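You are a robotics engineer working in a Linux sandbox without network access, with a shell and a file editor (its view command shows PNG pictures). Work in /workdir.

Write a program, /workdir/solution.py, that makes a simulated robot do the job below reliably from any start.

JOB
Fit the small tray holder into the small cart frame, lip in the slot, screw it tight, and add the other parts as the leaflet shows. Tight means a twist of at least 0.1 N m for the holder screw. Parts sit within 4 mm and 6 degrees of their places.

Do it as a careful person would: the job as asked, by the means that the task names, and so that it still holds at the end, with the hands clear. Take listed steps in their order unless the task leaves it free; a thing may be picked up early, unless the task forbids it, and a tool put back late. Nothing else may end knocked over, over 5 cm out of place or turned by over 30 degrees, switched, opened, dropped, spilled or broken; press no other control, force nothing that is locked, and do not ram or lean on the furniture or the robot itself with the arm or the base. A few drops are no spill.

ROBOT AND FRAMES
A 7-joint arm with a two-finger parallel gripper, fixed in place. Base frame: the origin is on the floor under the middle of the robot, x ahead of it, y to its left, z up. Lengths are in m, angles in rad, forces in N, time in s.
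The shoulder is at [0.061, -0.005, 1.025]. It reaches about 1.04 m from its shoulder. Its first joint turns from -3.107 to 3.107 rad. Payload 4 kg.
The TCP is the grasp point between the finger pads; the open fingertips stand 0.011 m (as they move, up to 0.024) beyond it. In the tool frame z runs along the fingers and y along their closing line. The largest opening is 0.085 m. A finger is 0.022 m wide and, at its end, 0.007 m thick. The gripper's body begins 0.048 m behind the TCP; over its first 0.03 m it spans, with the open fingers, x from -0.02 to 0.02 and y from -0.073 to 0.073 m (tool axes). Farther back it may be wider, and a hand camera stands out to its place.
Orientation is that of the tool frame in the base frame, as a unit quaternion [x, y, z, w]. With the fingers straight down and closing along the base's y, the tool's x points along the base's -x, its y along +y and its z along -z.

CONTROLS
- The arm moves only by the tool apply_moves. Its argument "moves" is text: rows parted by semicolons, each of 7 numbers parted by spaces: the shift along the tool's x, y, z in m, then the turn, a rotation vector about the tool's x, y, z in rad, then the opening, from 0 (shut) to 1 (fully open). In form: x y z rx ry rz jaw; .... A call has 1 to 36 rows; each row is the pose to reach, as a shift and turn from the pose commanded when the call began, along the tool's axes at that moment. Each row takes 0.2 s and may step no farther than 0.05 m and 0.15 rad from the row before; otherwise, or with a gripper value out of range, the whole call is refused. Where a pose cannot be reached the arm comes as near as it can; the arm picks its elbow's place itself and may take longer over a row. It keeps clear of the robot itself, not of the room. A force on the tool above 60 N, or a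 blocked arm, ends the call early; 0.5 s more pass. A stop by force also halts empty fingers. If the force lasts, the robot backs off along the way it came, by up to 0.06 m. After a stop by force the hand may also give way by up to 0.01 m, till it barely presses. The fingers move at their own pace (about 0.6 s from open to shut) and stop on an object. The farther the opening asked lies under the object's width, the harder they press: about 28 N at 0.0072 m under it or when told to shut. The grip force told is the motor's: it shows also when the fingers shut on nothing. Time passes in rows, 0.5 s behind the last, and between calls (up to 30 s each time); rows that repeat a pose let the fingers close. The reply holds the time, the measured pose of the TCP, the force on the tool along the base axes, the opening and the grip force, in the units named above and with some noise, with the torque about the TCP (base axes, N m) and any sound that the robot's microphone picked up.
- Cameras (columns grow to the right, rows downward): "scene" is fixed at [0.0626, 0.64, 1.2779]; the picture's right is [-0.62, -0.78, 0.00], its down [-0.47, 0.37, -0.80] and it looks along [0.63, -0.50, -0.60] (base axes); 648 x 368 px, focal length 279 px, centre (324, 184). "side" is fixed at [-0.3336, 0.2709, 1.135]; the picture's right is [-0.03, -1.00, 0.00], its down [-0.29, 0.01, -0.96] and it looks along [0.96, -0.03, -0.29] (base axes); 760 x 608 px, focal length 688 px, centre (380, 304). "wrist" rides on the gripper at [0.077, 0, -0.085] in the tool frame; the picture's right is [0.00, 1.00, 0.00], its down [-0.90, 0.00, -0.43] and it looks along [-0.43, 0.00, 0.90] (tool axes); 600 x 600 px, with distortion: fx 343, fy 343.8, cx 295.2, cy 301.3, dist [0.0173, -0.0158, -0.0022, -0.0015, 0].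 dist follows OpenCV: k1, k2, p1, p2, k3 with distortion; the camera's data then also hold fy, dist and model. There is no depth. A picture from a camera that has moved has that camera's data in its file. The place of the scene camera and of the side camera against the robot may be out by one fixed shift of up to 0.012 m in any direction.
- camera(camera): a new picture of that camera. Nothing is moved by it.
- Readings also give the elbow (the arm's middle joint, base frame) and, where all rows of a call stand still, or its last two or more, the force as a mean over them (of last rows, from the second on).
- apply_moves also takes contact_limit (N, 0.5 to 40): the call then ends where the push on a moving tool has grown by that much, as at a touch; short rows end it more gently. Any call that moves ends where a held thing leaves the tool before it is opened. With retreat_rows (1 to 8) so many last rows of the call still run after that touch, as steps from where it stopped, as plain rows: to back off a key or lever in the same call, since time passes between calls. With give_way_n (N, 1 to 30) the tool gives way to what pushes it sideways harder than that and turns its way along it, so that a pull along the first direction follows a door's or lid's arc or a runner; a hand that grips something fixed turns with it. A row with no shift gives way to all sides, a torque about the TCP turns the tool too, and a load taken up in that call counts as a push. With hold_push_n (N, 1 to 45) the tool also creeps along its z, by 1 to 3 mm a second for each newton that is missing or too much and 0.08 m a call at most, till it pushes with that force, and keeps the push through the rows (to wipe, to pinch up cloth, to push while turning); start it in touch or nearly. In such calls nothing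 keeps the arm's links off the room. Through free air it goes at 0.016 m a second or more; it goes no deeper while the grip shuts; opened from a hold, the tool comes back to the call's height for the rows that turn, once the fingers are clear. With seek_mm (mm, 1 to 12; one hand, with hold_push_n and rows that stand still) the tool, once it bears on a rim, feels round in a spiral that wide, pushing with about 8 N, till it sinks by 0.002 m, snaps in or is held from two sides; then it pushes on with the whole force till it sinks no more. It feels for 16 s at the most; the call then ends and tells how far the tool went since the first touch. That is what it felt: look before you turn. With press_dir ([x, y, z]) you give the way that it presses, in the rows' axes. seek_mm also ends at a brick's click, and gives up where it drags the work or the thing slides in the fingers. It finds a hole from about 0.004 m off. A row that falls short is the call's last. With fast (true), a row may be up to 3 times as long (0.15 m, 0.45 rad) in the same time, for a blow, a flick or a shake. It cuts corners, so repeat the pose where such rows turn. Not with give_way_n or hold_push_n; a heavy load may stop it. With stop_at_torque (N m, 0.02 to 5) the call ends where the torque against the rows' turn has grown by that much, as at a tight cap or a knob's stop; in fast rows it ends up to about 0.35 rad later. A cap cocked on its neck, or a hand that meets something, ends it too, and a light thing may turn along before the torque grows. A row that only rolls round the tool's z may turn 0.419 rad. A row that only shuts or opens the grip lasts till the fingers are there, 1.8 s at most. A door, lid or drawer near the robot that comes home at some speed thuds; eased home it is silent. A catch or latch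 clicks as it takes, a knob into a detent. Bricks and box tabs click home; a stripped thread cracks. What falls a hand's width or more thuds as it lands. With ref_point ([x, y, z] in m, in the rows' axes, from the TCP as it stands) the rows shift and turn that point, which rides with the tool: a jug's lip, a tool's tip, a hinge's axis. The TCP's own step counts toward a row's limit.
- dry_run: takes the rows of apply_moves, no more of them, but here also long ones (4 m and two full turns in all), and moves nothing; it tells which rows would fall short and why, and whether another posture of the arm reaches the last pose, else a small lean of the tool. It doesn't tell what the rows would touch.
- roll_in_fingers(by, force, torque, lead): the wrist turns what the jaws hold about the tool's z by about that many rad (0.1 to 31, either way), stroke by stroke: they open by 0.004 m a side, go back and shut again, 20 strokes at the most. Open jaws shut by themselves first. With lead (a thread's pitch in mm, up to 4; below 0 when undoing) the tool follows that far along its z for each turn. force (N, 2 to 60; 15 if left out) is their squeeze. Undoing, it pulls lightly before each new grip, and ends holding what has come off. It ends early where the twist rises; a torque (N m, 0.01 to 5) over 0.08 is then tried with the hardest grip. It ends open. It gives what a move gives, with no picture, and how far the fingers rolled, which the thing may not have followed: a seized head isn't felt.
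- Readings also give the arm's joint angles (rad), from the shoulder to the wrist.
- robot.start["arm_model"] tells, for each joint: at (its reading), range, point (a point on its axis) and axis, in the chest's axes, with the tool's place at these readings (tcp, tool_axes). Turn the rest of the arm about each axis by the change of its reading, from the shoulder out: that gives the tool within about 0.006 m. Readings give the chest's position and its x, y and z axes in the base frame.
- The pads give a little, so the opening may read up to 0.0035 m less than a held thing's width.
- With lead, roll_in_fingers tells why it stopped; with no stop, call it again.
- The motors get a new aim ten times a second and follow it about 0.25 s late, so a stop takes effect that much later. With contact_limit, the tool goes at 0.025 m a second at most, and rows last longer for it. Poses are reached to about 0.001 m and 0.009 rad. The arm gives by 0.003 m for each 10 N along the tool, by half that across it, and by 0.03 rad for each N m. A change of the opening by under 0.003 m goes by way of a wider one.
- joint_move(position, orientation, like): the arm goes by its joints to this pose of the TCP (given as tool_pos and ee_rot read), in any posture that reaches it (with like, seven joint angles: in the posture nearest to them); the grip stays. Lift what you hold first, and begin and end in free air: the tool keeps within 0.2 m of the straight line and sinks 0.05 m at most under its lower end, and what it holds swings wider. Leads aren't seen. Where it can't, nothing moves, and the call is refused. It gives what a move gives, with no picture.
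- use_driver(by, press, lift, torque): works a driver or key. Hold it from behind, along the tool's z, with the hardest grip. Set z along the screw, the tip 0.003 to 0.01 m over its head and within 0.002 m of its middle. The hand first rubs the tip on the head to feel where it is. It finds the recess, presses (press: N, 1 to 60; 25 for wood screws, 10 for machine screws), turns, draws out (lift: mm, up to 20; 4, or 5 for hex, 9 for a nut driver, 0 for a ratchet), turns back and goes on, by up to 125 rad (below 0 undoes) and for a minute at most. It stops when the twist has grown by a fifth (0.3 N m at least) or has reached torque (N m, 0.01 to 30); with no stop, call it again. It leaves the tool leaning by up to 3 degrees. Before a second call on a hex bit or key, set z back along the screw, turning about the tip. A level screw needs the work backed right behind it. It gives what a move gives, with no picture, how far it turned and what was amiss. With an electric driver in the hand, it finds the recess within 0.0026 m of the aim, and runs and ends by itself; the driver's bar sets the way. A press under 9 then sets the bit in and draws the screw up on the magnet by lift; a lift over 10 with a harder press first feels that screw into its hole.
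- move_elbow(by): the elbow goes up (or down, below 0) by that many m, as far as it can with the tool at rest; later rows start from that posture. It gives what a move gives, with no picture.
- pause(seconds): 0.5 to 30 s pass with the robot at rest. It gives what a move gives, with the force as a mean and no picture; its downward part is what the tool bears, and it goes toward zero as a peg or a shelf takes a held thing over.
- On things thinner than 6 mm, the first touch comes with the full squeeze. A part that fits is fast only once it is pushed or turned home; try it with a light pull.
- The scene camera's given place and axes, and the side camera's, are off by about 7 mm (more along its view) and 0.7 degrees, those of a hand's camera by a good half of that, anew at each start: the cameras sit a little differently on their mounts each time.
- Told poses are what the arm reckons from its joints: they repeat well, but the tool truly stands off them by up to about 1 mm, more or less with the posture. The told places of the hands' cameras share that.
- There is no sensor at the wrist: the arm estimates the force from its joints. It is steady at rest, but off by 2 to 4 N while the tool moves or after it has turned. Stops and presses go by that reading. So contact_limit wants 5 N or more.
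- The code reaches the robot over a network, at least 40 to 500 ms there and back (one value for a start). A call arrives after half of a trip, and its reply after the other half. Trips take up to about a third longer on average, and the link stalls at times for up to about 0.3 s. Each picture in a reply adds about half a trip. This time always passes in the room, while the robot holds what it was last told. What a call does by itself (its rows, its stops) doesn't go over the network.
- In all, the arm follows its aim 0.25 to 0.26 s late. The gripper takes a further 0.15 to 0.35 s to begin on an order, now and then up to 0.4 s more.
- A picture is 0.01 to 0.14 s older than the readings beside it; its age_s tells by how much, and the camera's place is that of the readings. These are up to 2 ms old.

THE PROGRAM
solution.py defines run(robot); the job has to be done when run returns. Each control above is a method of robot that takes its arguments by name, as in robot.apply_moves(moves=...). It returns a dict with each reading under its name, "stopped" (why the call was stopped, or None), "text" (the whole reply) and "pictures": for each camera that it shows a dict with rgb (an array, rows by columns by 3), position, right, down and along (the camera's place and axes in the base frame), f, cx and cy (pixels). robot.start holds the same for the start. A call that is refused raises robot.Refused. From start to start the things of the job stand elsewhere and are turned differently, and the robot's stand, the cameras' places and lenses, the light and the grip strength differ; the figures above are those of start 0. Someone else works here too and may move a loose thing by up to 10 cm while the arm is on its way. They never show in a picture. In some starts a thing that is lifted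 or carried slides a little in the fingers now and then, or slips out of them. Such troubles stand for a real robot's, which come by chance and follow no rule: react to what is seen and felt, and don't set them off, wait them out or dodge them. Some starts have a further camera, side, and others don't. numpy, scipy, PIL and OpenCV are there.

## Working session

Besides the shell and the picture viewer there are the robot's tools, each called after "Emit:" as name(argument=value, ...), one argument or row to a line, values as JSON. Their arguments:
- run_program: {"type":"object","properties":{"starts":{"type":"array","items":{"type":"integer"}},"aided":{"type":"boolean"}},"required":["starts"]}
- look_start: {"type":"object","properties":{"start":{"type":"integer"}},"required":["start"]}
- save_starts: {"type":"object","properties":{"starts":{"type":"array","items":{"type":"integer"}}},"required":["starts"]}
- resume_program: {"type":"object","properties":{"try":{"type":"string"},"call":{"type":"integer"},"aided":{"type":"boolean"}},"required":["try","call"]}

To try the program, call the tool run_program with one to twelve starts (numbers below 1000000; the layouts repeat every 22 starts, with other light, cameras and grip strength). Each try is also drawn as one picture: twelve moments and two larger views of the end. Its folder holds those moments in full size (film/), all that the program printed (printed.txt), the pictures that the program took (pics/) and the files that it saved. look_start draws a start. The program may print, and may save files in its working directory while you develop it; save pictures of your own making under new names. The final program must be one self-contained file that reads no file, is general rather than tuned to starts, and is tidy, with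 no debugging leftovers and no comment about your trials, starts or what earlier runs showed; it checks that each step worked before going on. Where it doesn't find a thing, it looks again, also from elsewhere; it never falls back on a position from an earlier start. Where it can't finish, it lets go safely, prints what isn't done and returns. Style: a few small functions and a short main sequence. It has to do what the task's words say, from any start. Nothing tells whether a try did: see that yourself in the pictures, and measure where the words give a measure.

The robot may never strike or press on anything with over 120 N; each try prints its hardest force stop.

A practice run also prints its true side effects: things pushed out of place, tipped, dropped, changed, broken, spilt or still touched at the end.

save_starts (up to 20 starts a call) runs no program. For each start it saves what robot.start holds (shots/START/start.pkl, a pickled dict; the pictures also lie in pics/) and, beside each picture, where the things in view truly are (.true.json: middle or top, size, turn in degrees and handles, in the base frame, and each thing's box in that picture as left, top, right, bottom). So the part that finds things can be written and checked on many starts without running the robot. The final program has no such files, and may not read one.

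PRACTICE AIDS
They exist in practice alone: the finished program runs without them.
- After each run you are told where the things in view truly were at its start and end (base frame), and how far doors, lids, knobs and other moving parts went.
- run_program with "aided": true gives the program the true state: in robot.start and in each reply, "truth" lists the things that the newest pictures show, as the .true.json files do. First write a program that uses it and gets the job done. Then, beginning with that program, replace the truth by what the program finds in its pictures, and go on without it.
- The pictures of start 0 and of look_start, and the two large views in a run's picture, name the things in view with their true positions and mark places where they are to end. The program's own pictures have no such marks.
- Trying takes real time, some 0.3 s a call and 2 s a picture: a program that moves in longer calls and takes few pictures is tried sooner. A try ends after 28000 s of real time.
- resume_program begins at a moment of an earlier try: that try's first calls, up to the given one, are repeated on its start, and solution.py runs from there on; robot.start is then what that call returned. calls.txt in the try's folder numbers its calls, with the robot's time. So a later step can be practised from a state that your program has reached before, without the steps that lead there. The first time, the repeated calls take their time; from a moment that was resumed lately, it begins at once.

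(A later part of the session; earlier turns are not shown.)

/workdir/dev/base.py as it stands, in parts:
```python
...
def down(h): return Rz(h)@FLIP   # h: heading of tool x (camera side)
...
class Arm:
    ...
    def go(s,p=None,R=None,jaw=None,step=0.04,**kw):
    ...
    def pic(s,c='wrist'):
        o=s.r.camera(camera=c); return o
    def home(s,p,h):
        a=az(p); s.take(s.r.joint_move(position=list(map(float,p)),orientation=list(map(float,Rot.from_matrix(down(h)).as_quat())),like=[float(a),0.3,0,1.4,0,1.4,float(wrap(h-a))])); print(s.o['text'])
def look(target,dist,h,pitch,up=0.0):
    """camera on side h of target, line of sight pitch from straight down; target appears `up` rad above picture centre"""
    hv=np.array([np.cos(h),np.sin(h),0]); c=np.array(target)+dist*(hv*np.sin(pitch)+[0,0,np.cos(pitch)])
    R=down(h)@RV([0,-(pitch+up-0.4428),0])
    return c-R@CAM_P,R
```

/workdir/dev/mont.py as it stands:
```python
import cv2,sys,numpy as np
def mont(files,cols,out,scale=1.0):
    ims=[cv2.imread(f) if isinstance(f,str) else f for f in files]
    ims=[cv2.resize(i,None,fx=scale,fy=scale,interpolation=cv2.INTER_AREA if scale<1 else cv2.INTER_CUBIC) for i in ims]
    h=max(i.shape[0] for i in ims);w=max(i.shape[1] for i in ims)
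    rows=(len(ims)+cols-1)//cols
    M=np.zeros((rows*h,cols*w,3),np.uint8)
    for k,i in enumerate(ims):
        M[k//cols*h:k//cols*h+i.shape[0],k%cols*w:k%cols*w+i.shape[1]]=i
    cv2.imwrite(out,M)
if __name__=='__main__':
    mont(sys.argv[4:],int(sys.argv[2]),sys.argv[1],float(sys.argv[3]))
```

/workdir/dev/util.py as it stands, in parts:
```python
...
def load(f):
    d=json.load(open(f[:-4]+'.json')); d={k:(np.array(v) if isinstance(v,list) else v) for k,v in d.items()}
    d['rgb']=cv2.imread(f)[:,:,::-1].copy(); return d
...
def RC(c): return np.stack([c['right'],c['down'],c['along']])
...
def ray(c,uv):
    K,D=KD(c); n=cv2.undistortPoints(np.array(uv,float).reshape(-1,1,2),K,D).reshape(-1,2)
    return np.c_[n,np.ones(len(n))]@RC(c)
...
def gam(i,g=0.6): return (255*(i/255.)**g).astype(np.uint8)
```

View /tmp/m.png

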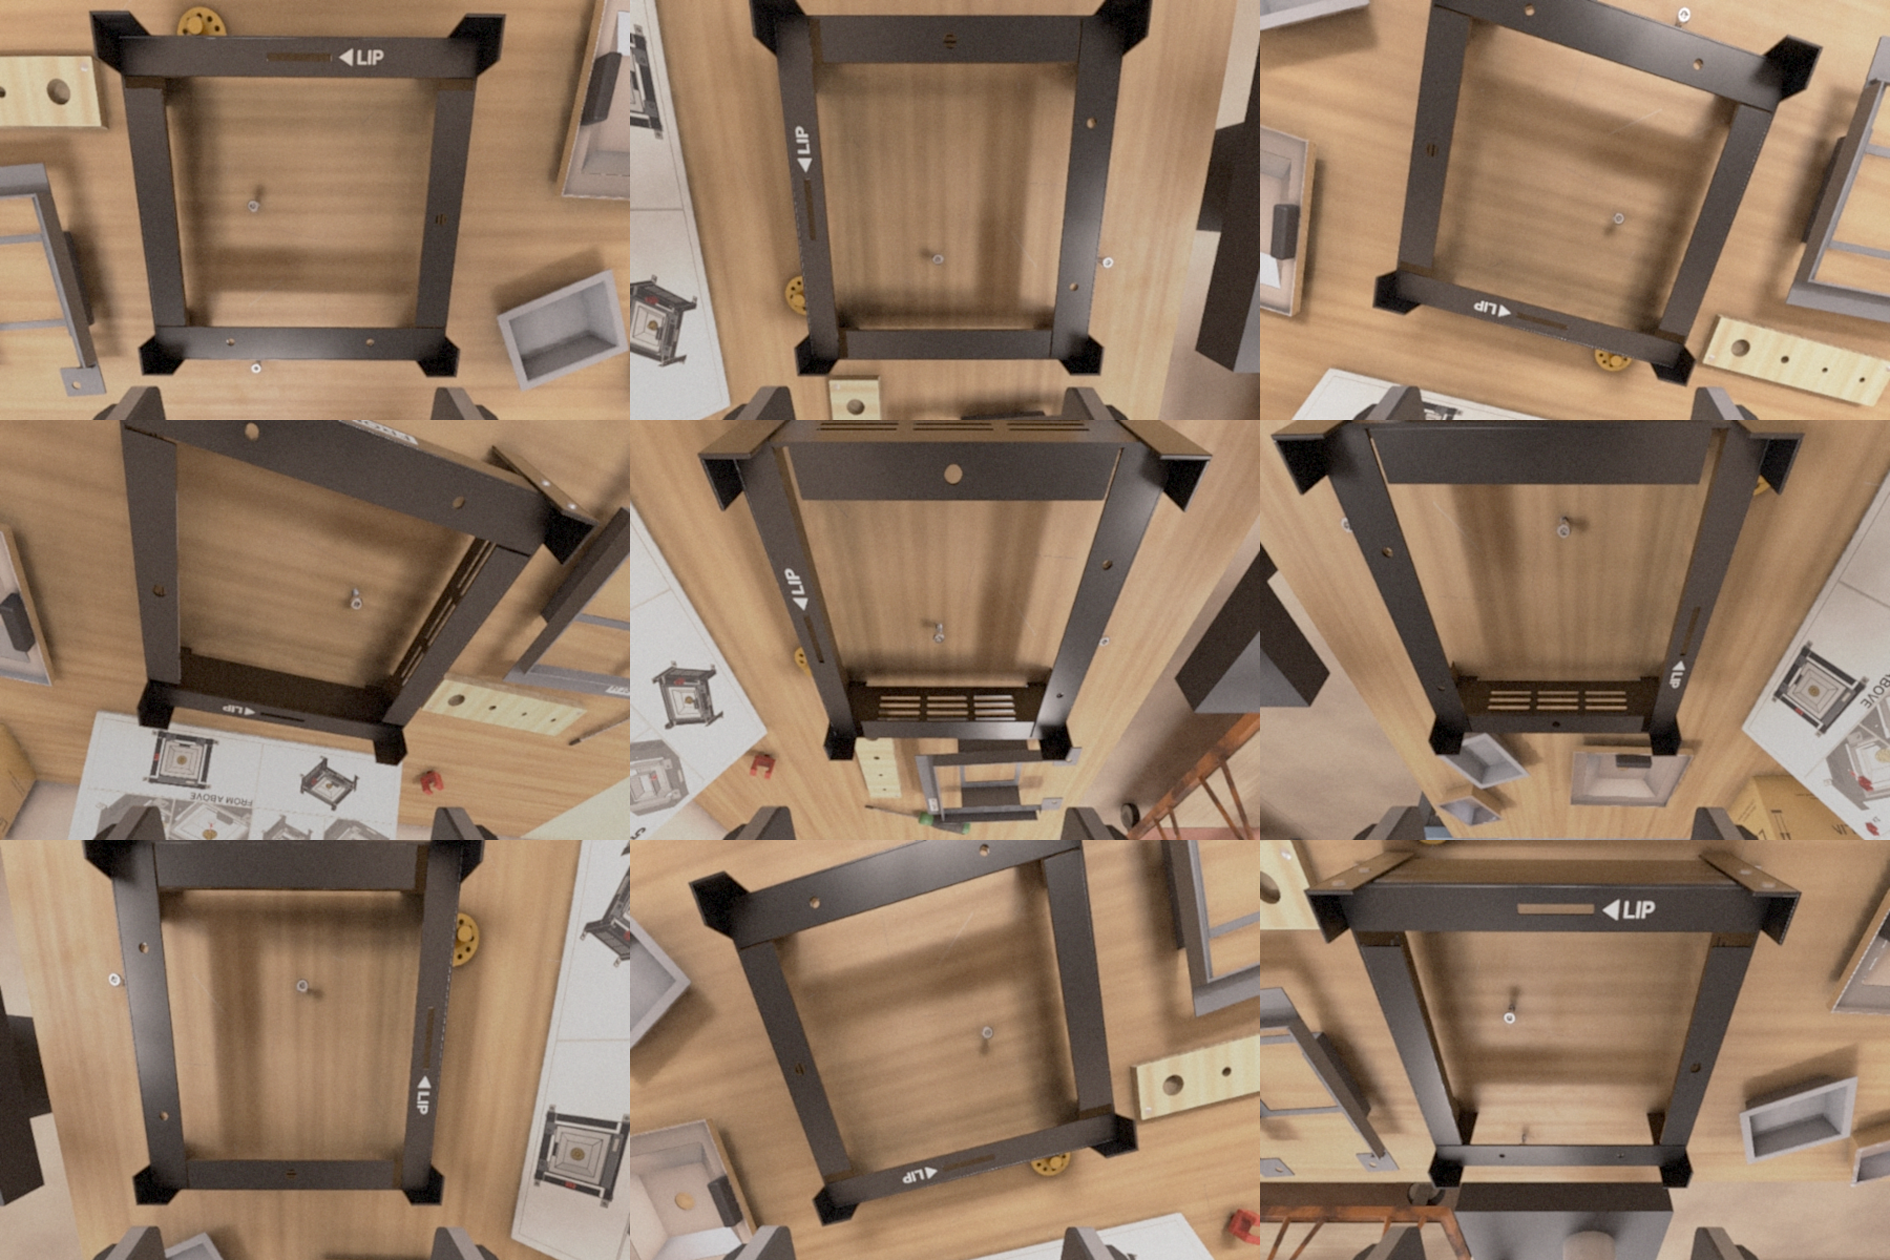

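View /tmp/m2.png

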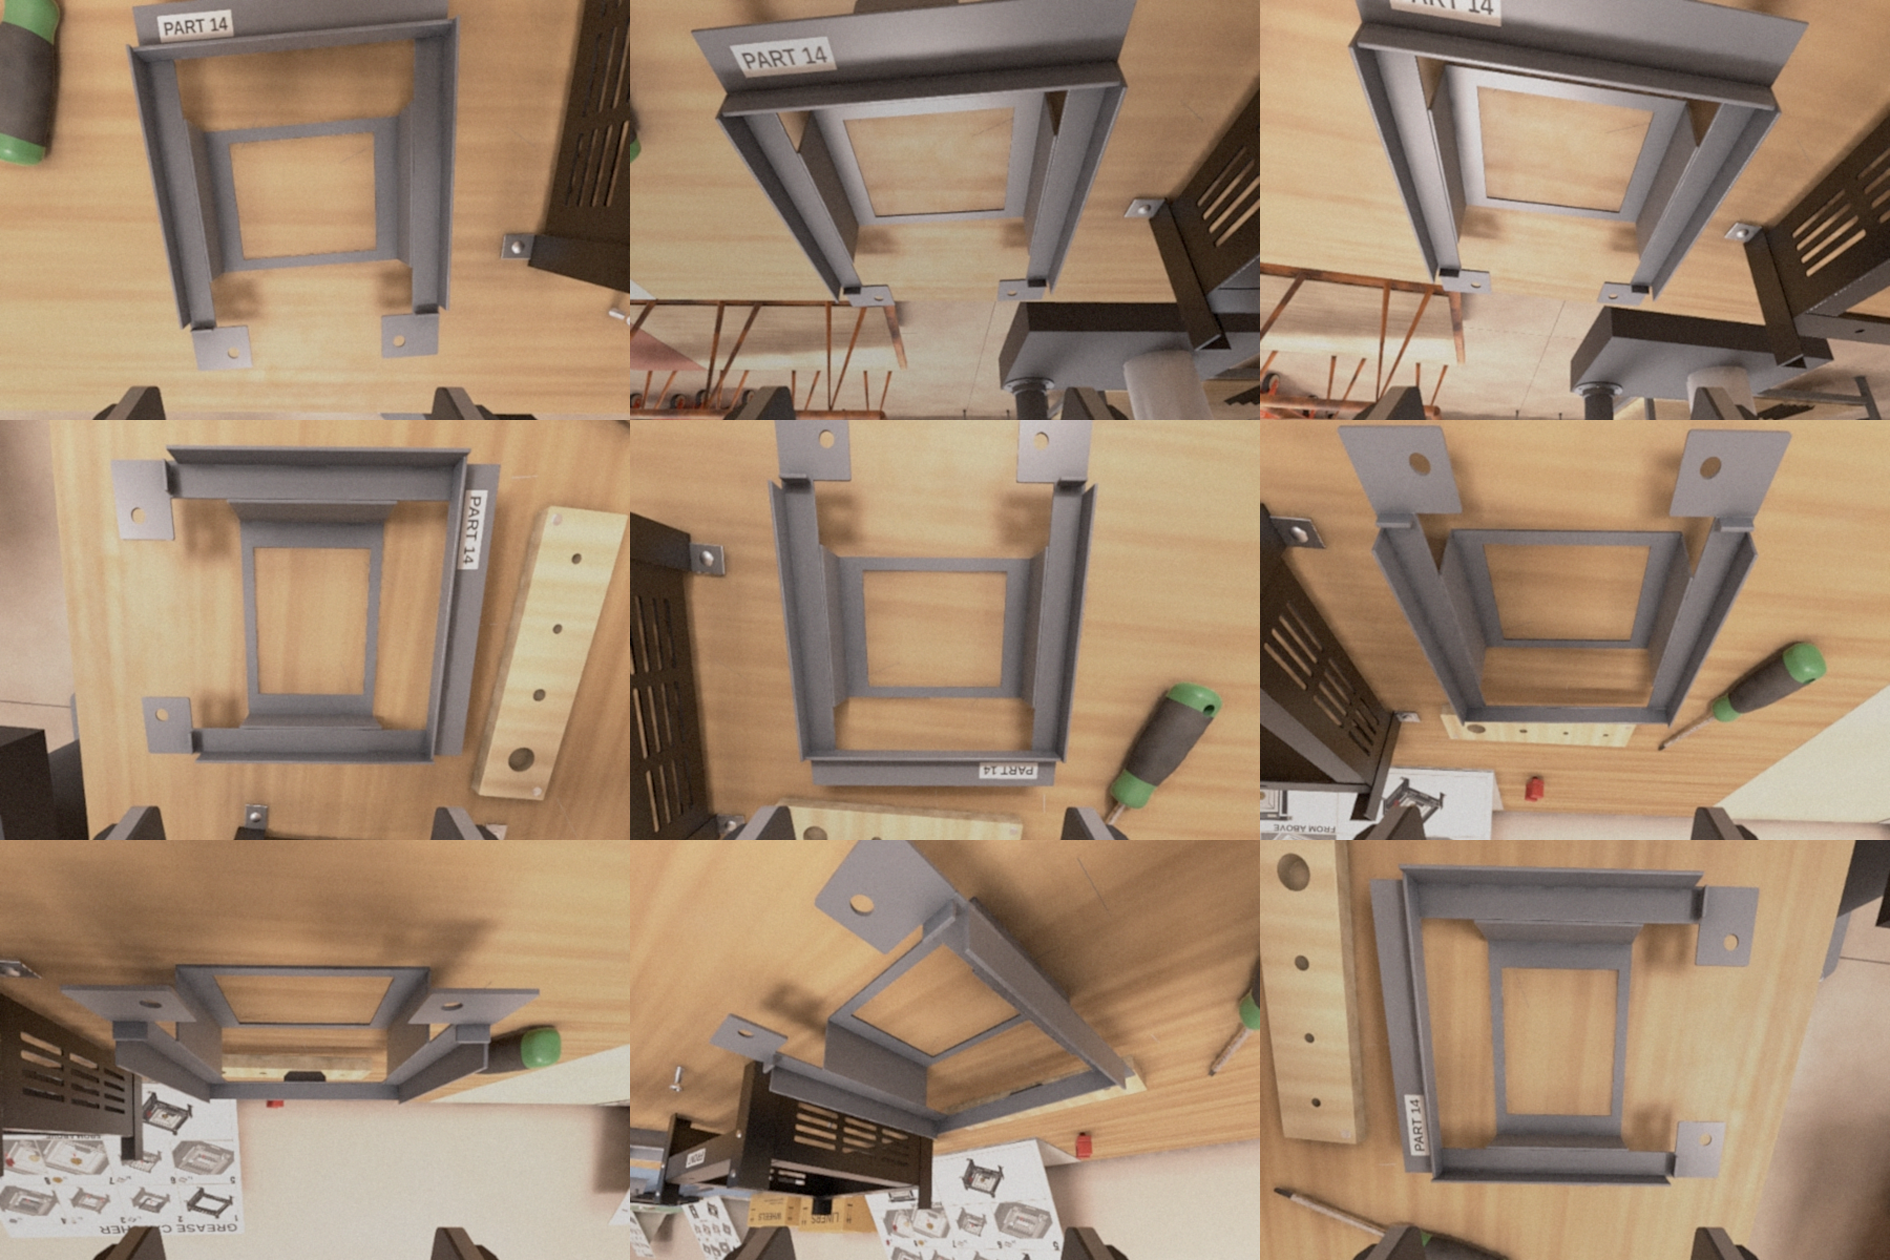

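View /tmp/m3.png

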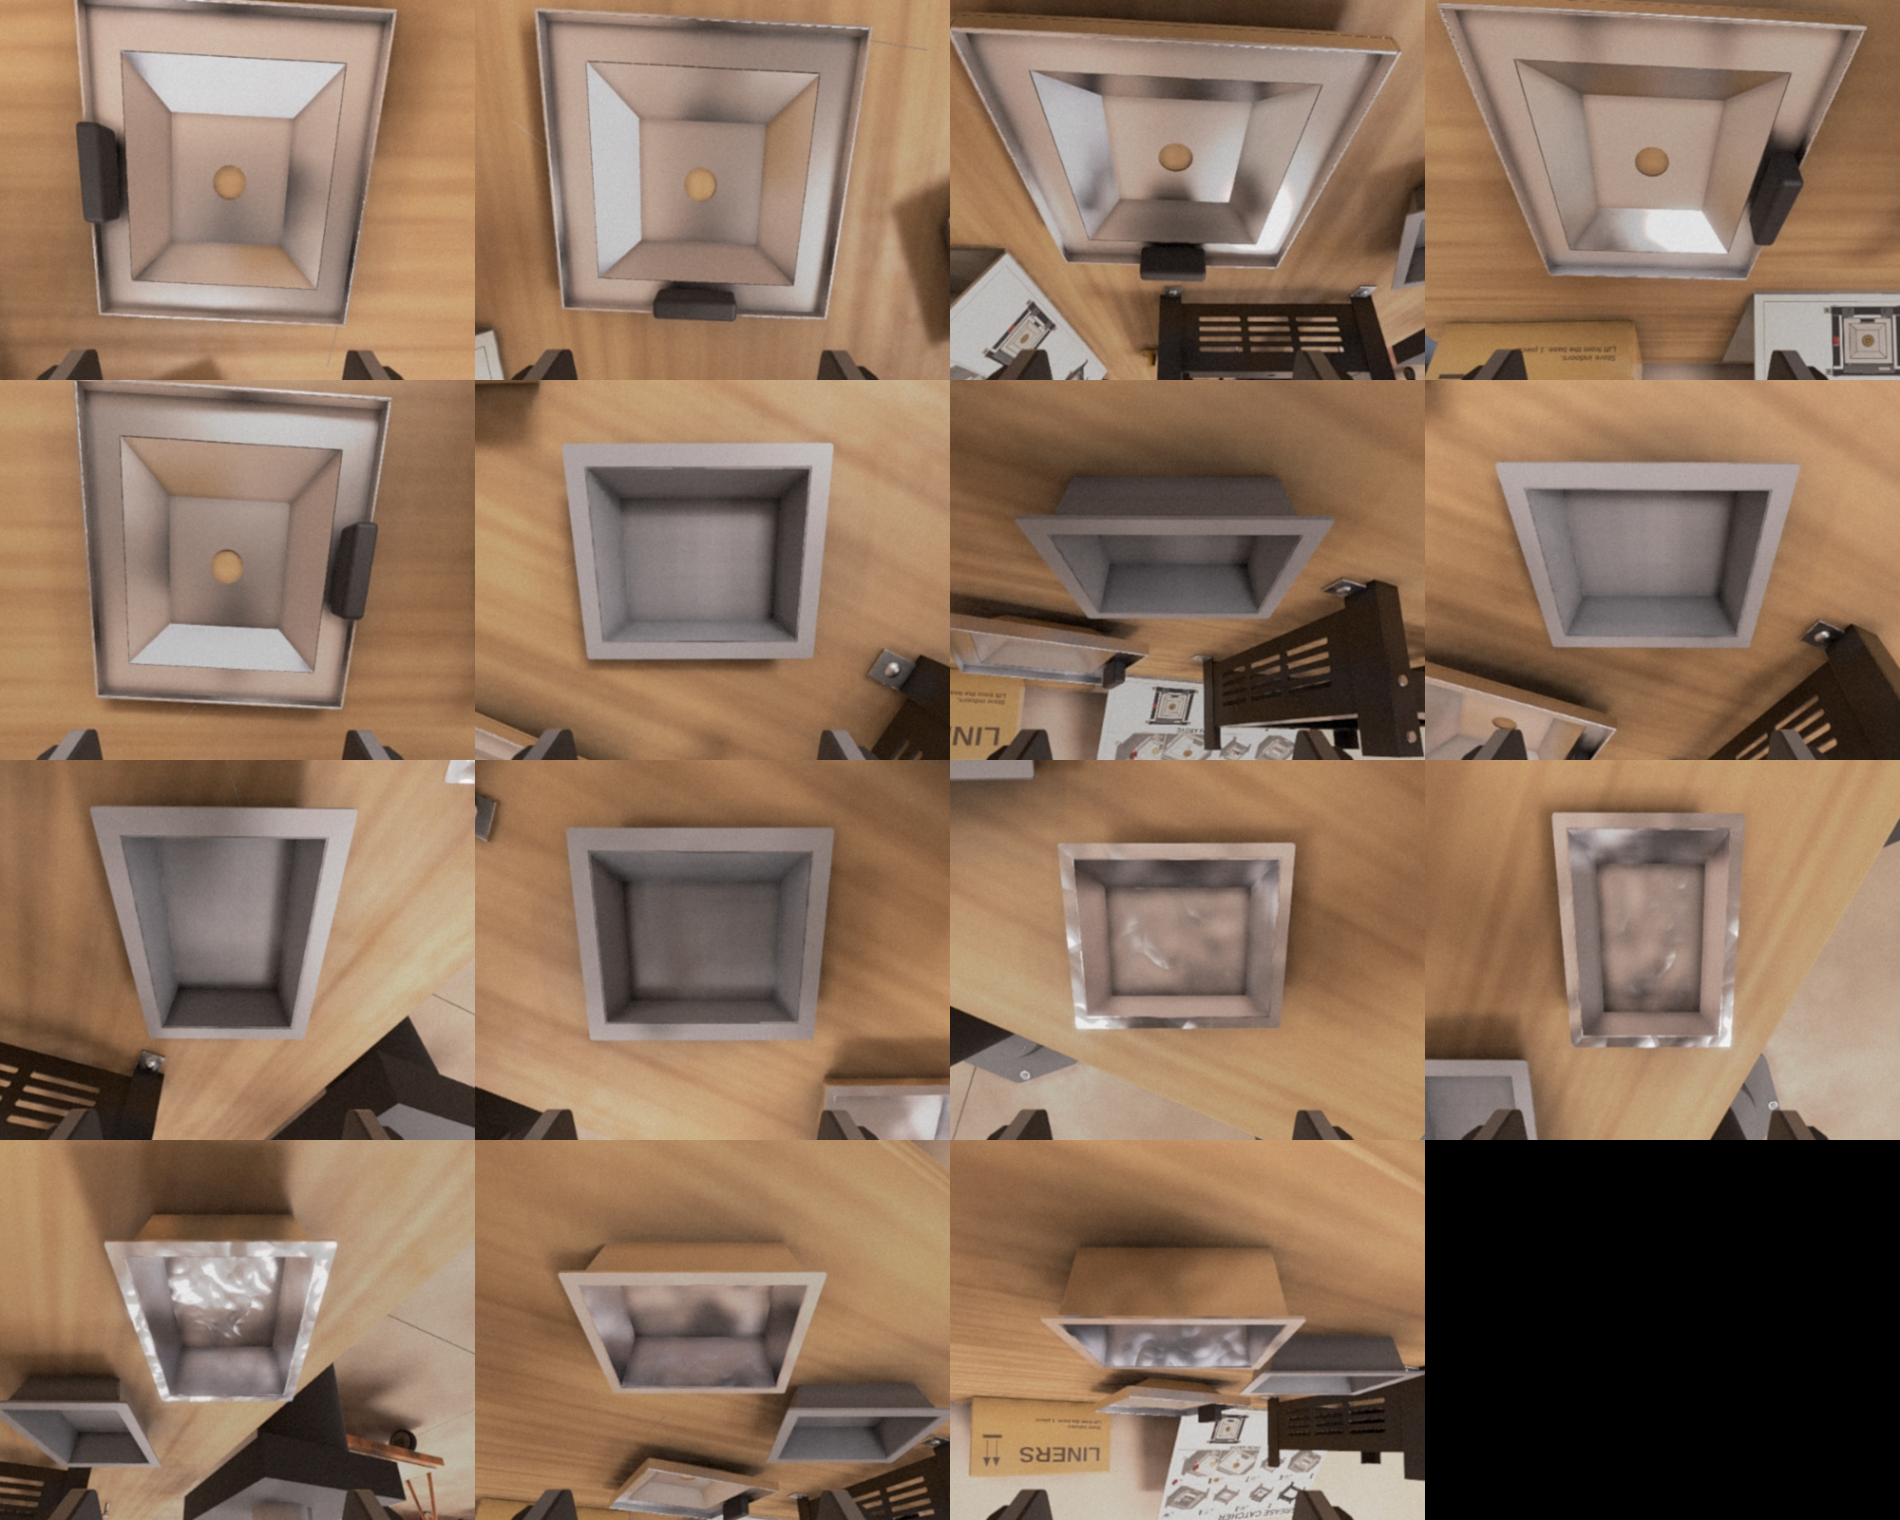

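```bash
cd /workdir; grep -B1 -E "holder (95|185|0) " runs/005_start10/printed.txt | cut -c1-220; cat runs/005_start10/pics/004_wrist.json; echo; cat > dev/ba.py <<'E'
import sys; sys.path.insert(0,'dev')
from util import *
from scipy.optimize import least_squares
from scipy.spatial.transform import Rotation as Rot
def corr(c,x):
    R=RC(c); R2=Rot.from_rotvec(x[3:6]).as_matrix().T@R; d=dict(c)
    d['position']=c['position']+x[:3]@R; d['right'],d['down'],d['along']=R2
    if len(x)>6: d['f']=c['f']*(1+x[6]); d['fy']=c['fy']*(1+x[7]); d['cx']=c['cx']+x[8]*300; d['cy']=c['cy']+x[9]*300
    return d
def calib(run):
    fs=sorted(glob.glob(run+'/pics/*wrist.png'))[1:]; cs=[load(f) for f in fs]
    sift=cv2.SIFT_create(contrastThreshold=0.02,enable_precise_upscale=True); mask=np.zeros((600,600),np.uint8); mask[:360]=1
    F=[sift.detectAndCompute(cv2.cvtColor(c['rgb'],cv2.COLOR_RGB2GRAY),mask) for c in cs]
    def epi(a,b,ua,ub):
        ra=ray(a,ua);rb=ray(b,ub);t=b['position']-a['position']
        na=np.cross(t,rb)@RC(a).T;nb=np.cross(t,ra)@RC(b).T
        return 343*np.sum(np.cross(t,rb)*ra,1)/np.sqrt((na[:,:2]**2).sum(1)+(nb[:,:2]**2).sum(1))
    M=[]
    for i in range(len(cs)):
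        for j in range(i):
            if np.linalg.norm(cs[i]['position']-cs[j]['position'])<0.03: continue
            m=[a for a,b in cv2.BFMatcher().knnMatch(F[i][1],F[j][1],k=2) if a.distance<0.7*b.distance and F[i][0][a.queryIdx].size<10]
            if len(m)<2: continue
            ua=np.array([F[i][0][a.queryIdx].pt for a in m]);ub=np.array([F[j][0][a.trainIdx].pt for a in m])
            k=abs(epi(cs[i],cs[j],ua,ub))<8
            if k.sum()>1: M.append((i,j,ua[k],ub[k]))
    def res(x):
        cc=[corr(c,x) for c in cs]; return np.concatenate([epi(cc[i],cc[j],a,b) for i,j,a,b in M])
    out=[]
    for n in (6,10):
        x=np.zeros(n); print(len(res(x)),np.median(abs(res(x))))
        for s in (2,0.5): r=least_squares(res,x,loss='cauchy',f_scale=s,x_scale=1e-3); x=r.x
        print(np.round(x*1000,2),np.median(abs(res(x))),np.round(1000*.5*np.sqrt(np.diag(np.linalg.inv(r.jac.T@r.jac))),2)); out.append(x)
    return out
if __name__=='__main__': calib(sys.argv[1])
E
python3 dev/ba.py runs/005_start10
```

```text
go [0.3419 0.334  0.9239] err [-0.4  0.6  0.6] 0.005 None [-0.8, 2.7, -1.9] [-0.3, -0.58, -0.18] 0.0851 0.1 [ 1.03  0.38  0.11  1.83  0.1   0.86 -0.99]
holder 0 0
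go [0.4702 0.334  0.9239] err [ 0.1 -1.   0.5] 0.005 None [0.8, 3.5, -0.9] [-0.14, -0.35, 0.3] 0.0851 0.1 [ 0.5   1.08 -0.02  0.65 -0.3   1.96 -0.56]
holder 0 45
go [0.4004 0.398  0.9239] err [ 60.2 -56.5   0.5] 1.441 None [-0.5, 3.5, -1.3] [-0.15, -0.47, 0.32] 0.0851 0.0 [ 0.52  1.14 -0.28  0.54 -0.04  2.05 -0.5 ]
holder 95 45
go [0.4116 0.2701 0.9239] err [-0.1  0.1 -0.2] 0.001 None [1.4, 3.5, -1.7] [-0.41, -0.06, 0.04] 0.0851 0.0 [ 0.09  0.5  -0.68  1.77  0.24  0.9   0.82]
holder 95 0
go [0.4699 0.3396 0.9239] err [-0.1 -0.1 -0.2] 0.005 None [-0.6, 1.2, 0.6] [-0.13, -0.19, 0.02] 0.0851 0.1 [ 0.22  0.91 -0.96  1.2   0.6   1.44  2.13]
holder 185 0
go [0.342  0.3284 0.9239] err [ 0.2 -0.   0.2] 0.004 None [-1.7, 1.7, -0.9] [-0.13, -0.27, -0.12] 0.0851 0.0 [ 0.82  0.4  -0.57  2.14  1.22  0.89  0.96]
holder 185 45
go [0.2735 0.3224 0.871 ] err [-0.2  0.3 -0. ] 0.005 None [-0.7, -0.6, 1.7] [0.08, 0.14, 0.0] 0.0851 0.0 [ 1.61  0.86 -0.25  2.32  1.47  1.35 -0.05]
holder 185 75
{"position": [0.4905, 0.0396, 1.1093], "right": [0.0004, -1.0, -0.0034], "down": [-0.9543, -0.0014, 0.2989], "along": [-0.2989, 0.0031, -0.9543], "f": 343.0, "cx": 295.2, "cy": 301.3, "fy": 343.8, "dist": [0.0173, -0.0158, -0.0022, -0.0015, 0], "model": "radial", "age_s": 0.133}
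961 1.8415256951573475
[ 2.44 -1.05  4.66  6.07  5.92 -4.11] 0.4524705775770107 [0.1  0.18 0.24 0.58 0.34 0.44]
961 1.8415256951573475
[ 2.41 -1.58  2.6   8.64  2.48 -3.8   4.39  8.2  -4.32 -5.42] 0.4043074714059425 [0.12 0.28 0.58 1.65 0.89 0.46 1.44 1.57 1.19 2.26]
```

```bash
cd /workdir; cat > /tmp/a.py <<'E'
import sys; sys.path.insert(0,'dev')
from ba import *
np.set_printoptions(suppress=True,precision=1)
X=np.array([2.44,-1.05,4.66,6.07,5.92,-4.11])/1000
cs=[corr(load(f),X) for f in sorted(glob.glob('runs/005_start10/pics/*wrist.png'))[1:]]
def T(name,base,pts,o=(0,0),yaw=0):
    cc=[];uv=[]
    for x,y in pts:
        if base<19: i=base+int(y//420)*3+int(x//630); u=((x%630+.5)/1.05-.5,(y%420+.5)/1.05-.5)
        else: i=base+int(y//380)*4+int(x//475); u=((x%475)/.95+50,(y%380)/.95)
        cc.append(cs[i]);uv.append(u)
    P,e=tri(cc,uv); q=Rot.from_rotvec([0,0,-np.radians(yaw)]).apply(P-[o[0],o[1],0.74])
    print(name,q*1000,'err',np.abs(e).max()); return P
a=T('hl',0,[(230,342),(1074,287),(1699,64),(143,947),(985,850)])
b=T('hr',0,[(370,342),(1091,123),(1530,10),(163,1116),(814,903)])
o=(a+b)/2;yaw=np.degrees(np.arctan2(*(b-a)[1::-1]));print(o,yaw)
F=lambda n,p:T(n,0,p,o,yaw)
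F('cliphole',[(441,219),(950,41),(1433,150),(953,473),(292,1173),(798,1069)])
F('tri tip',[(339,57),(805,172),(1511,314),(424,1076),(938,1170),(1603,909)])
F('slot l',[(267,57),(813,241),(1566,327),(430,1008),(1518,909)])
F('slot r',[(331,57),(807,180),(1517,315),(425,1069),(1594,909)])
F('post RL outer top',[(92,11),(798,375),(1689,386),(1140,1149),(1305,892)])
F('post RR outer top',[(504,15),(1373,305),(700,455),(441,1204),(822,1225),(1801,893)])
F('post FL outer top',[(142,376),(1100,374),(1822,46),(1211,457),(1272,434)])
F('post FR outer top',[(457,377),(137,1204),(689,881),(1688,1187)])
F('right rail inner rear',[(435,90),(824,63),(1435,266),(802,499),(393,1161),(853,1168)])
F('right rail inner front',[(416,326),(1076,63),(1103,500),(188,1160),(779,945)])
F('left rail inner rear',[(164,88),(847,330),(1661,333),(1699,483),(415,889),(1082,1107)])
F('left rail inner front',[(187,325),(1052,330),(1389,484),(160,890)])
H=lambda n,p:T(n,9,p,(0.406,0.334),-85)
H('hole l',[(232,352),(138,515),(1041,440),(1711,466),(1706,1139)])
H('hole r',[(399,341),(162,714),(827,438),(1419,463),(1731,941)])
H('ear l front outer',[(196,370),(112,461),(1791,431),(1717,1177)])
H('ear l front inner',[(251,366),(121,539),(1690,430),(1722,1122)])
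H('ear l rear inner',[(247,326),(174,540),(1017,481),(1670,515),(1679,1121)])
H('window front l',[(243,259),(254,547),(1008,572),(1651,546),(1612,1115)])
H('window rear r',[(374,133),(363,695),(869,686),(1504,640),(1503,967)])
H('floor front l',[(1029,558),(1680,533),(428,968)])
H('wall l top front',[(181,329),(166,446),(1097,485),(1757,551),(1671,1183)])
H('wall l top rear',[(127,44),(470,450),(1062,761),(1670,724),(1435,1181)])
H('wall r top front',[(448,309),(198,760),(769,483),(1372,548),(1702,872)])
H('flange rear l',[(692,30),(501,464),(1053,785),(1406,1171)])
H('flange rear r',[(1807,21),(461,755),(813,783),(1371,880)])
H('stop l top inner',[(215,330),(169,494),(1056,485),(1716,529)])
H('lip l',[(326,1081),(905,2)])
R=lambda n,p:T(n,19,p,(0.575,-0.264),178)
R('drain',[(229,182),(700,184),(1175,157),(1651,161),(227,566)])
R('rim c1',[(100,314),(840,320),(1281,267),(1865,27),(391,398)])
R('rim c2',[(346,324),(871,28),(1399,52),(1439,4)])
R('rim c3',[(536,9),(1550,274),(98,695)])
R('rim c4',[(562,307),(1065,262),(1749,279),(343,709)])
R('funnel c1',[(132,280),(794,285),(1790,73),(342,449)])
R('funnel c3',[(346,63),(587,62),(1030,70),(1568,250),(129,663)])
R('bottom c3',[(294,119),(640,119),(1104,95),(1597,207),(170,624)])
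R('handle top a',[(77,123),(653,319),(1141,278),(1773,243),(363,620)])
R('handle top b',[(85,221),(736,321),(1206,280),(1802,181),(378,524)])
C=lambda n,p:T(n,19,p,(0.37,-0.215),115)
C('outer',[(563,444),(1015,518),(1496,463),(357,810),(815,1039)])
C('outer',[(813,658),(1272,617),(1751,647),(150,1038),(567,828)])
C('inner',[(585,467),(1049,533),(1524,489),(328,839),(797,1023)])
C('inner',[(797,641),(1736,637),(169,1028),(588,851)])
C('bottom',[(622,499),(295,840),(765,998)])
L=lambda n,p:T(n,19,p,(0.32,-0.361),-65)
L('outer',[(1059,843),(1552,813),(105,1242),(786,1392),(1246,1369)])
L('outer',[(1279,1028),(1731,1047),(294,1401),(558,1273),(1042,1318)])
L('inner',[(1076,859),(1567,828),(129,1257)])
L('inner',[(1269,1017),(1720,1036),(581,1285)])
L('bottom in',[(1107,886),(1598,865)])
L('bottom out',[(606,1242),(1082,1248)])
E
python3 /tmp/a.py
```

```text
hl [368.4 110.   51.4] err 0.4
hr [376.1 -16.1  69.4] err 0.8
[0.4 0.  0.8] -86.50783318058552
cliphole [115.3 101.1  81.7] err 2.0
tri tip [ 41.4 208.9  83.9] err 1.1
slot l [ -6.  211.4  83.6] err 1.4
slot r [ 36.4 209.1  83.5] err 1.0
post RL outer top [-105.3  230.3  111.4] err 3.4
post RR outer top [137.3 216.  109.8] err 1.8
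post FL outer top [-57.4   9.5 139.8] err 276.4
post FR outer top [124.5 -17.6 107.7] err 1.5
right rail inner rear [107.5 185.9  80.9] err 2.9
right rail inner front [97.6 18.  81.3] err 5.6
left rail inner rear [-80.3 197.1  83.8] err 4.2
left rail inner front [-89.3  28.5  81.6] err 2.1
hole l [-59.7 -94.6  37.6] err 1.3
hole r [ 57.  -94.9  37.7] err 1.9
ear l front outer [ -87.1 -106.1   36.3] err 2.5
ear l front inner [ -48.1 -105.8   36.2] err 1.1
ear l rear inner [-47.3 -75.4  38.1] err 0.9
window front l [-51.3 -34.6   0. ] err 1.5
window rear r [49.1 43.8  1.4] err 1.2
floor front l [-65.9 -43.1   0.4] err 0.5
wall l top front [-86.  -69.2  54. ] err 1.6
wall l top rear [-85.6  85.4  53. ] err 2.5
wall r top front [ 84.2 -69.1  53.4] err 1.9
flange rear l [-84.8 108.9  38.7] err 1.7
flange rear r [ 84.8 108.2  36.7] err 2.1
stop l top inner [-67.9 -73.1  44.5] err 2.3
lip l [-10.6 107.4  31.8] err 23.0
drain [-1.2 -0.   0.7] err 1.3
rim c1 [ 80.9 -75.   31.8] err 10.6
rim c2 [79.6 75.  29.3] err 1.0
rim c3 [-79.2  74.7  31.3] err 1.2
rim c4 [-82.5 -76.   29.6] err 3.2
funnel c1 [ 59.2 -57.8  21.6] err 1.4
funnel c3 [-60.8  57.9  22. ] err 2.0
bottom c3 [-38.   36.3   2. ] err 2.1
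handle top a [-25.  -74.3  42.8] err 1.3
handle top b [ 22.1 -73.4  43.9] err 2.3
outer [-55.4  44.1  28.3] err 1.8
outer [ 56.1 -45.6  28. ] err 2.2
inner [-46.9  36.   28.6] err 2.6
inner [ 45.9 -35.3  31. ] err 4.4
bottom [-37.7  29.1  -2.1] err 4.3
outer [-8.9 32.7 39.7] err 161.1
outer [ 18.5 -39.6  60.9] err 166.9
inner [16.6 28.8 52.7] err 153.5
inner [ 10.8 -34.5  75. ] err 134.3
bottom in [  0.9  -0.5 177.3] err 9.0
bottom out [ 38.8 -28.2  -0.1] err 2.3
```

```bash
cd /workdir; sed -i "s/(143,947),(985,850)\]/(143,947),(985,850),(458,502),(1060,695),(1386,552),(1502,1156)]/; s/(163,1116),(814,903)\]/(163,1116),(814,903),(252,431),(1107,564),(1441,689),(1620,1156)]/" /tmp/a.py; cat >> /tmp/a.py <<'E'
from mont import mont
ex=np.array([np.cos(np.radians(yaw)),np.sin(np.radians(yaw)),0]);ey=np.cross([0,0,1],ex)
print(np.round(o*1000,1),yaw)
E
python3 /tmp/a.py | sed -n '1,15p;$p'
cat dev/base.py > solution.py; cat >> solution.py <<'E'
def run(robot):
    a=Arm(robot); D=np.radians
    a.home([0.45,0.04,1.05],0)
    def shots(name,t,dist,views,up=0.3):
        for h,pi in views:
            p,R=look(t,dist,D(h),D(pi),up); a.go([p[0],p[1],max(p[2],a.p[2])],R); a.go(p,R); a.pic(); print(name,h,pi)
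    shots('clip',[0.745,0.313,0.757],0.12,[(153,0),(153,45),(153,70),(108,70)],0.45)
    a.go([0.66,0.33,1.0],down(D(120)))
    shots('strainer',[0.622,0.126,0.754],0.12,[(90,45),(90,70)],0.45)
    a.go([0.6,0.2,1.0],down(D(90)))
    shots('lip',[0.514,0.343,0.77],0.13,[(5,70),(50,70)],0.3)
    a.go([0.55,0.3,1.0],down(D(50)))
    shots('screw',[0.327,0.092,0.751],0.12,[(135,70),(135,45)],0.45)
    a.go([0.3,0.1,1.0],down(D(90)))
    a.go([0.55,0.0,1.0],down(D(-160)))
    for j in (0.7,0.4,0.2,0.0):
        a.go(jaw=j); a.pic(); a.pic('side'); a.pic('scene')
    a.go([0.45,-0.2,1.05],down(0),jaw=1); a.pic('side'); a.pic('scene')
    a.go([0.45,-0.2,1.05],down(D(90)),jaw=1); a.pic('side'); a.pic('scene')
    a.go(jaw=0.3); a.pic('side'); a.pic('scene')
E
```

```text
hl [380.9 102.5  83.9] err 1.6
hr [381.3 -13.7  83.5] err 1.3
[0.4 0.  0.8] -89.78006309540345
cliphole [106.7  98.7  81.7] err 2.0
tri tip [ 26.9 202.2  83.9] err 1.1
slot l [-20.7 201.9  83.6] err 1.4
slot r [ 21.9 202.1  83.5] err 1.0
post RL outer top [-120.9  215.1  111.4] err 3.4
post RR outer top [122.2 214.6 109.8] err 1.8
post FL outer top [-60.4  -2.6 139.8] err 276.4
post FR outer top [122.7 -19.2 107.7] err 1.5
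right rail inner rear [ 94.2 182.9  80.9] err 2.9
right rail inner front [93.9 14.7 81.3] err 5.6
left rail inner rear [-94.1 183.4  83.8] err 4.2
left rail inner front [-93.4  14.5  81.6] err 2.1
[381.1  44.4 823.7] -89.78006309540345
```

Emit:
run_program(
  starts=[10],
)

```text
start 10: the program ran to its end; ended at 97 s after 63 calls; force stops 1, the hardest at 62 N; side effects: none; picture: runs/006_start10/film.png
truly, at the start (base frame, m): small tray holder middle [0.406, 0.334, 0.769], turned -85.0 degrees; grease cup middle [0.37, -0.215, 0.755], turned 115.0 degrees; foil insert middle [0.32, -0.361, 0.756], turned -65.0 degrees; small drip tray middle [0.575, -0.264, 0.763], turned 178.0 degrees; drain strainer middle [0.622, 0.126, 0.754], turned 5.0 degrees; holder screw middle [0.327, 0.092, 0.751], turned 14.0 degrees; holder screw middle [0.488, 0.088, 0.751], turned 43.0 degrees; hose clip middle [0.745, 0.313, 0.757], turned 63.0 degrees; grease catcher leaflet middle [0.818, 0.044, 0.873], turned -90.0 degrees
truly, at the end (base frame, m): small tray holder middle [0.406, 0.334, 0.769], turned -85.0 degrees; grease cup middle [0.37, -0.215, 0.755], turned 115.0 degrees; foil insert middle [0.32, -0.361, 0.756], turned -65.0 degrees; small drip tray middle [0.575, -0.264, 0.763], turned 178.0 degrees; holder screw middle [0.327, 0.092, 0.751], turned 14.0 degrees; hose clip middle [0.745, 0.313, 0.757], turned 63.0 degrees
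5] 0.0851 0.0 [ 0.67  1.04  0.64  0.42 -0.29  2.05  0.7 ]
lip 5 70
go [0.521  0.3513 0.9964] err [ 51.6 -98.6   0.1] 0.701 None [0.5, 1.5, -1.5] [-0.11, -0.26, -0.1] 0.0851 0.1 [ 0.63  1.04  0.42  0.4  -0.12  2.05  0.65]
go [0.521  0.3513 0.8422] err [ 50.1 -97.2 151.1] 0.69 None [1.0, 2.3, -1.2] [-0.14, -0.35, 0.1] 0.0851 0.0 [ 0.61  1.04  0.28  0.4  -0.01  2.05  0.6 ]
lip 50 70
go [0.55 0.3  1.  ] err [-0.4  0.4  0. ] 0.005 None [-0.3, 2.6, -1.5] [-0.23, -0.54, -0.12] 0.0851 0.0 [ 0.66  0.68  0.23  1.04 -0.14  1.44  0.41]
go [0.3221 0.0969 1.    ] err [ 0.3 -0.3 -0.1] 0.004 None [-0.7, -1.8, -0.4] [0.39, -0.17, 0.26] 0.0851 0.1 [1.43 0.48 0.06 2.29 0.9  1.42 0.32]
go [0.3221 0.0969 0.8361] err [ 0.1 -0.5 -0.5] 0.004 None [-1.6, -0.1, -1.5] [-0.02, -0.36, 0.28] 0.0851 0.1 [ 1.44  1.01  0.07  2.28  1.    1.1  -0.1 ]
screw 135 70
go [0.348  0.071  0.8356] err [-0.6  2.   2.7] 0.015 None [-2.7, 2.1, 6.9] [0.41, -0.11, 0.15] 0.086 0.2 [1.12 0.61 0.09 2.48 1.26 0.76 0.09]
go [0.348 0.071 0.831] err [0.6 2.5 5.6] 0.031 None [-2.0, 6.2, 24.7] [0.88, -0.65, 0.25] 0.0857 0.1 [1.12 0.62 0.09 2.48 1.28 0.75 0.05]
screw 135 45
go [0.3 0.1 1. ] err [ 5.1  1.4 -7.3] 0.041 None [0.4, 3.3, 0.5] [-0.29, -0.27, -0.12] 0.0851 0.2 [ 0.36 -0.   -0.04  2.05  0.01  1.13  1.16]
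go [0.55 0.   1.  ] err [ 0.5  0.3 -0.5] 0.005 None [-0.6, 2.0, -0.9] [-0.29, -0.12, -0.02] 0.0851 0.1 [ 0.42  0.52  0.7   1.41 -0.34  1.33 -2.5 ]
go [5.505e-01 3.000e-04 9.995e-01] err [-0.1  0.   0. ] 0.0 None [-0.6, 2.1, -0.1] [-0.24, -0.12, 0.02] 0.0599 0.1 [ 0.42  0.52  0.7   1.41 -0.34  1.33 -2.5 ]
go [5.504e-01 3.000e-04 9.995e-01] err [0.  0.1 0.1] 0.0 None [-1.0, 1.8, -0.1] [-0.23, -0.19, 0.06] 0.0339 0.1 [ 0.42  0.52  0.7   1.41 -0.34  1.33 -2.5 ]
go [5.504e-01 4.000e-04 9.996e-01] err [ 0.  -0.1  0. ] 0.0 None [-1.0, 1.4, 0.2] [-0.22, -0.21, 0.04] 0.0171 0.1 [ 0.42  0.52  0.7   1.41 -0.34  1.33 -2.5 ]
go [5.504e-01 3.000e-04 9.996e-01] err [0. 0. 0.] 0.0 None [-0.8, 1.4, 0.1] [-0.31, -0.18, 0.07] 0.0 19.3 [ 0.42  0.52  0.7   1.41 -0.34  1.33 -2.5 ]
go [ 0.45 -0.2   1.05] err [ 0.5  0.4 -0.4] 0.003 None [-2.2, 5.0, -0.4] [-0.64, -0.75, -0.04] 0.0848 0.0 [-0.33  0.31  0.2   1.47 -0.06  1.36  0.54]
go [ 0.45 -0.2   1.05] err [-0.3  0.3  0.1] 0.004 None [-0.5, 2.6, -0.8] [-0.3, -0.31, -0.05] 0.0848 0.0 [-0.53  0.32 -0.08  1.46  0.03  1.36  2.02]
go [ 0.4497 -0.1997  1.0501] err [-0.1  0.   0.1] 0.001 None [-1.0, 2.5, -0.6] [-0.28, -0.41, -0.01] 0.026 0.2 [-0.53  0.32 -0.08  1.46  0.03  1.36  2.02]
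```

```bash
cd /workdir; grep -v None runs/006_start10/printed.txt | cut -c1-260 | sed -n '12,30p'; python3 - <<'E'
import sys; sys.path.insert(0,'dev')
from util import *
from mont import mont
fs=sorted(glob.glob('runs/006_start10/pics/*wrist.png'))[1:]
ims=[gam(cv2.imread(f)[20:250,180:410][::-1,::-1],.8) for f in fs[0:10]]
mont(ims[:6]+ims[8:],4,'/tmp/m.png',2)
fs=sorted(glob.glob('runs/006_start10/pics/*side.png'))[1:]
mont(fs[3:],2,'/tmp/m2.png',1)
E
```

```text
clip 153 0
clip 153 45
clip 153 70
clip 108 70
strainer 90 45
go [0.622  0.1329 0.8391] err [  3.6 -17.   11.2] 0.048 stopped in row 2: the force on the tool passed its limit at 62 N (the readings are from after the stop); the commanded pose is now the measured one [-1.1, 2.5, 1.8] [0.03, -0.13, -0.02] 0.0851 0.3 [ 0.92 
strainer 90 70
lip 5 70
lip 50 70
screw 135 70
screw 135 45
```

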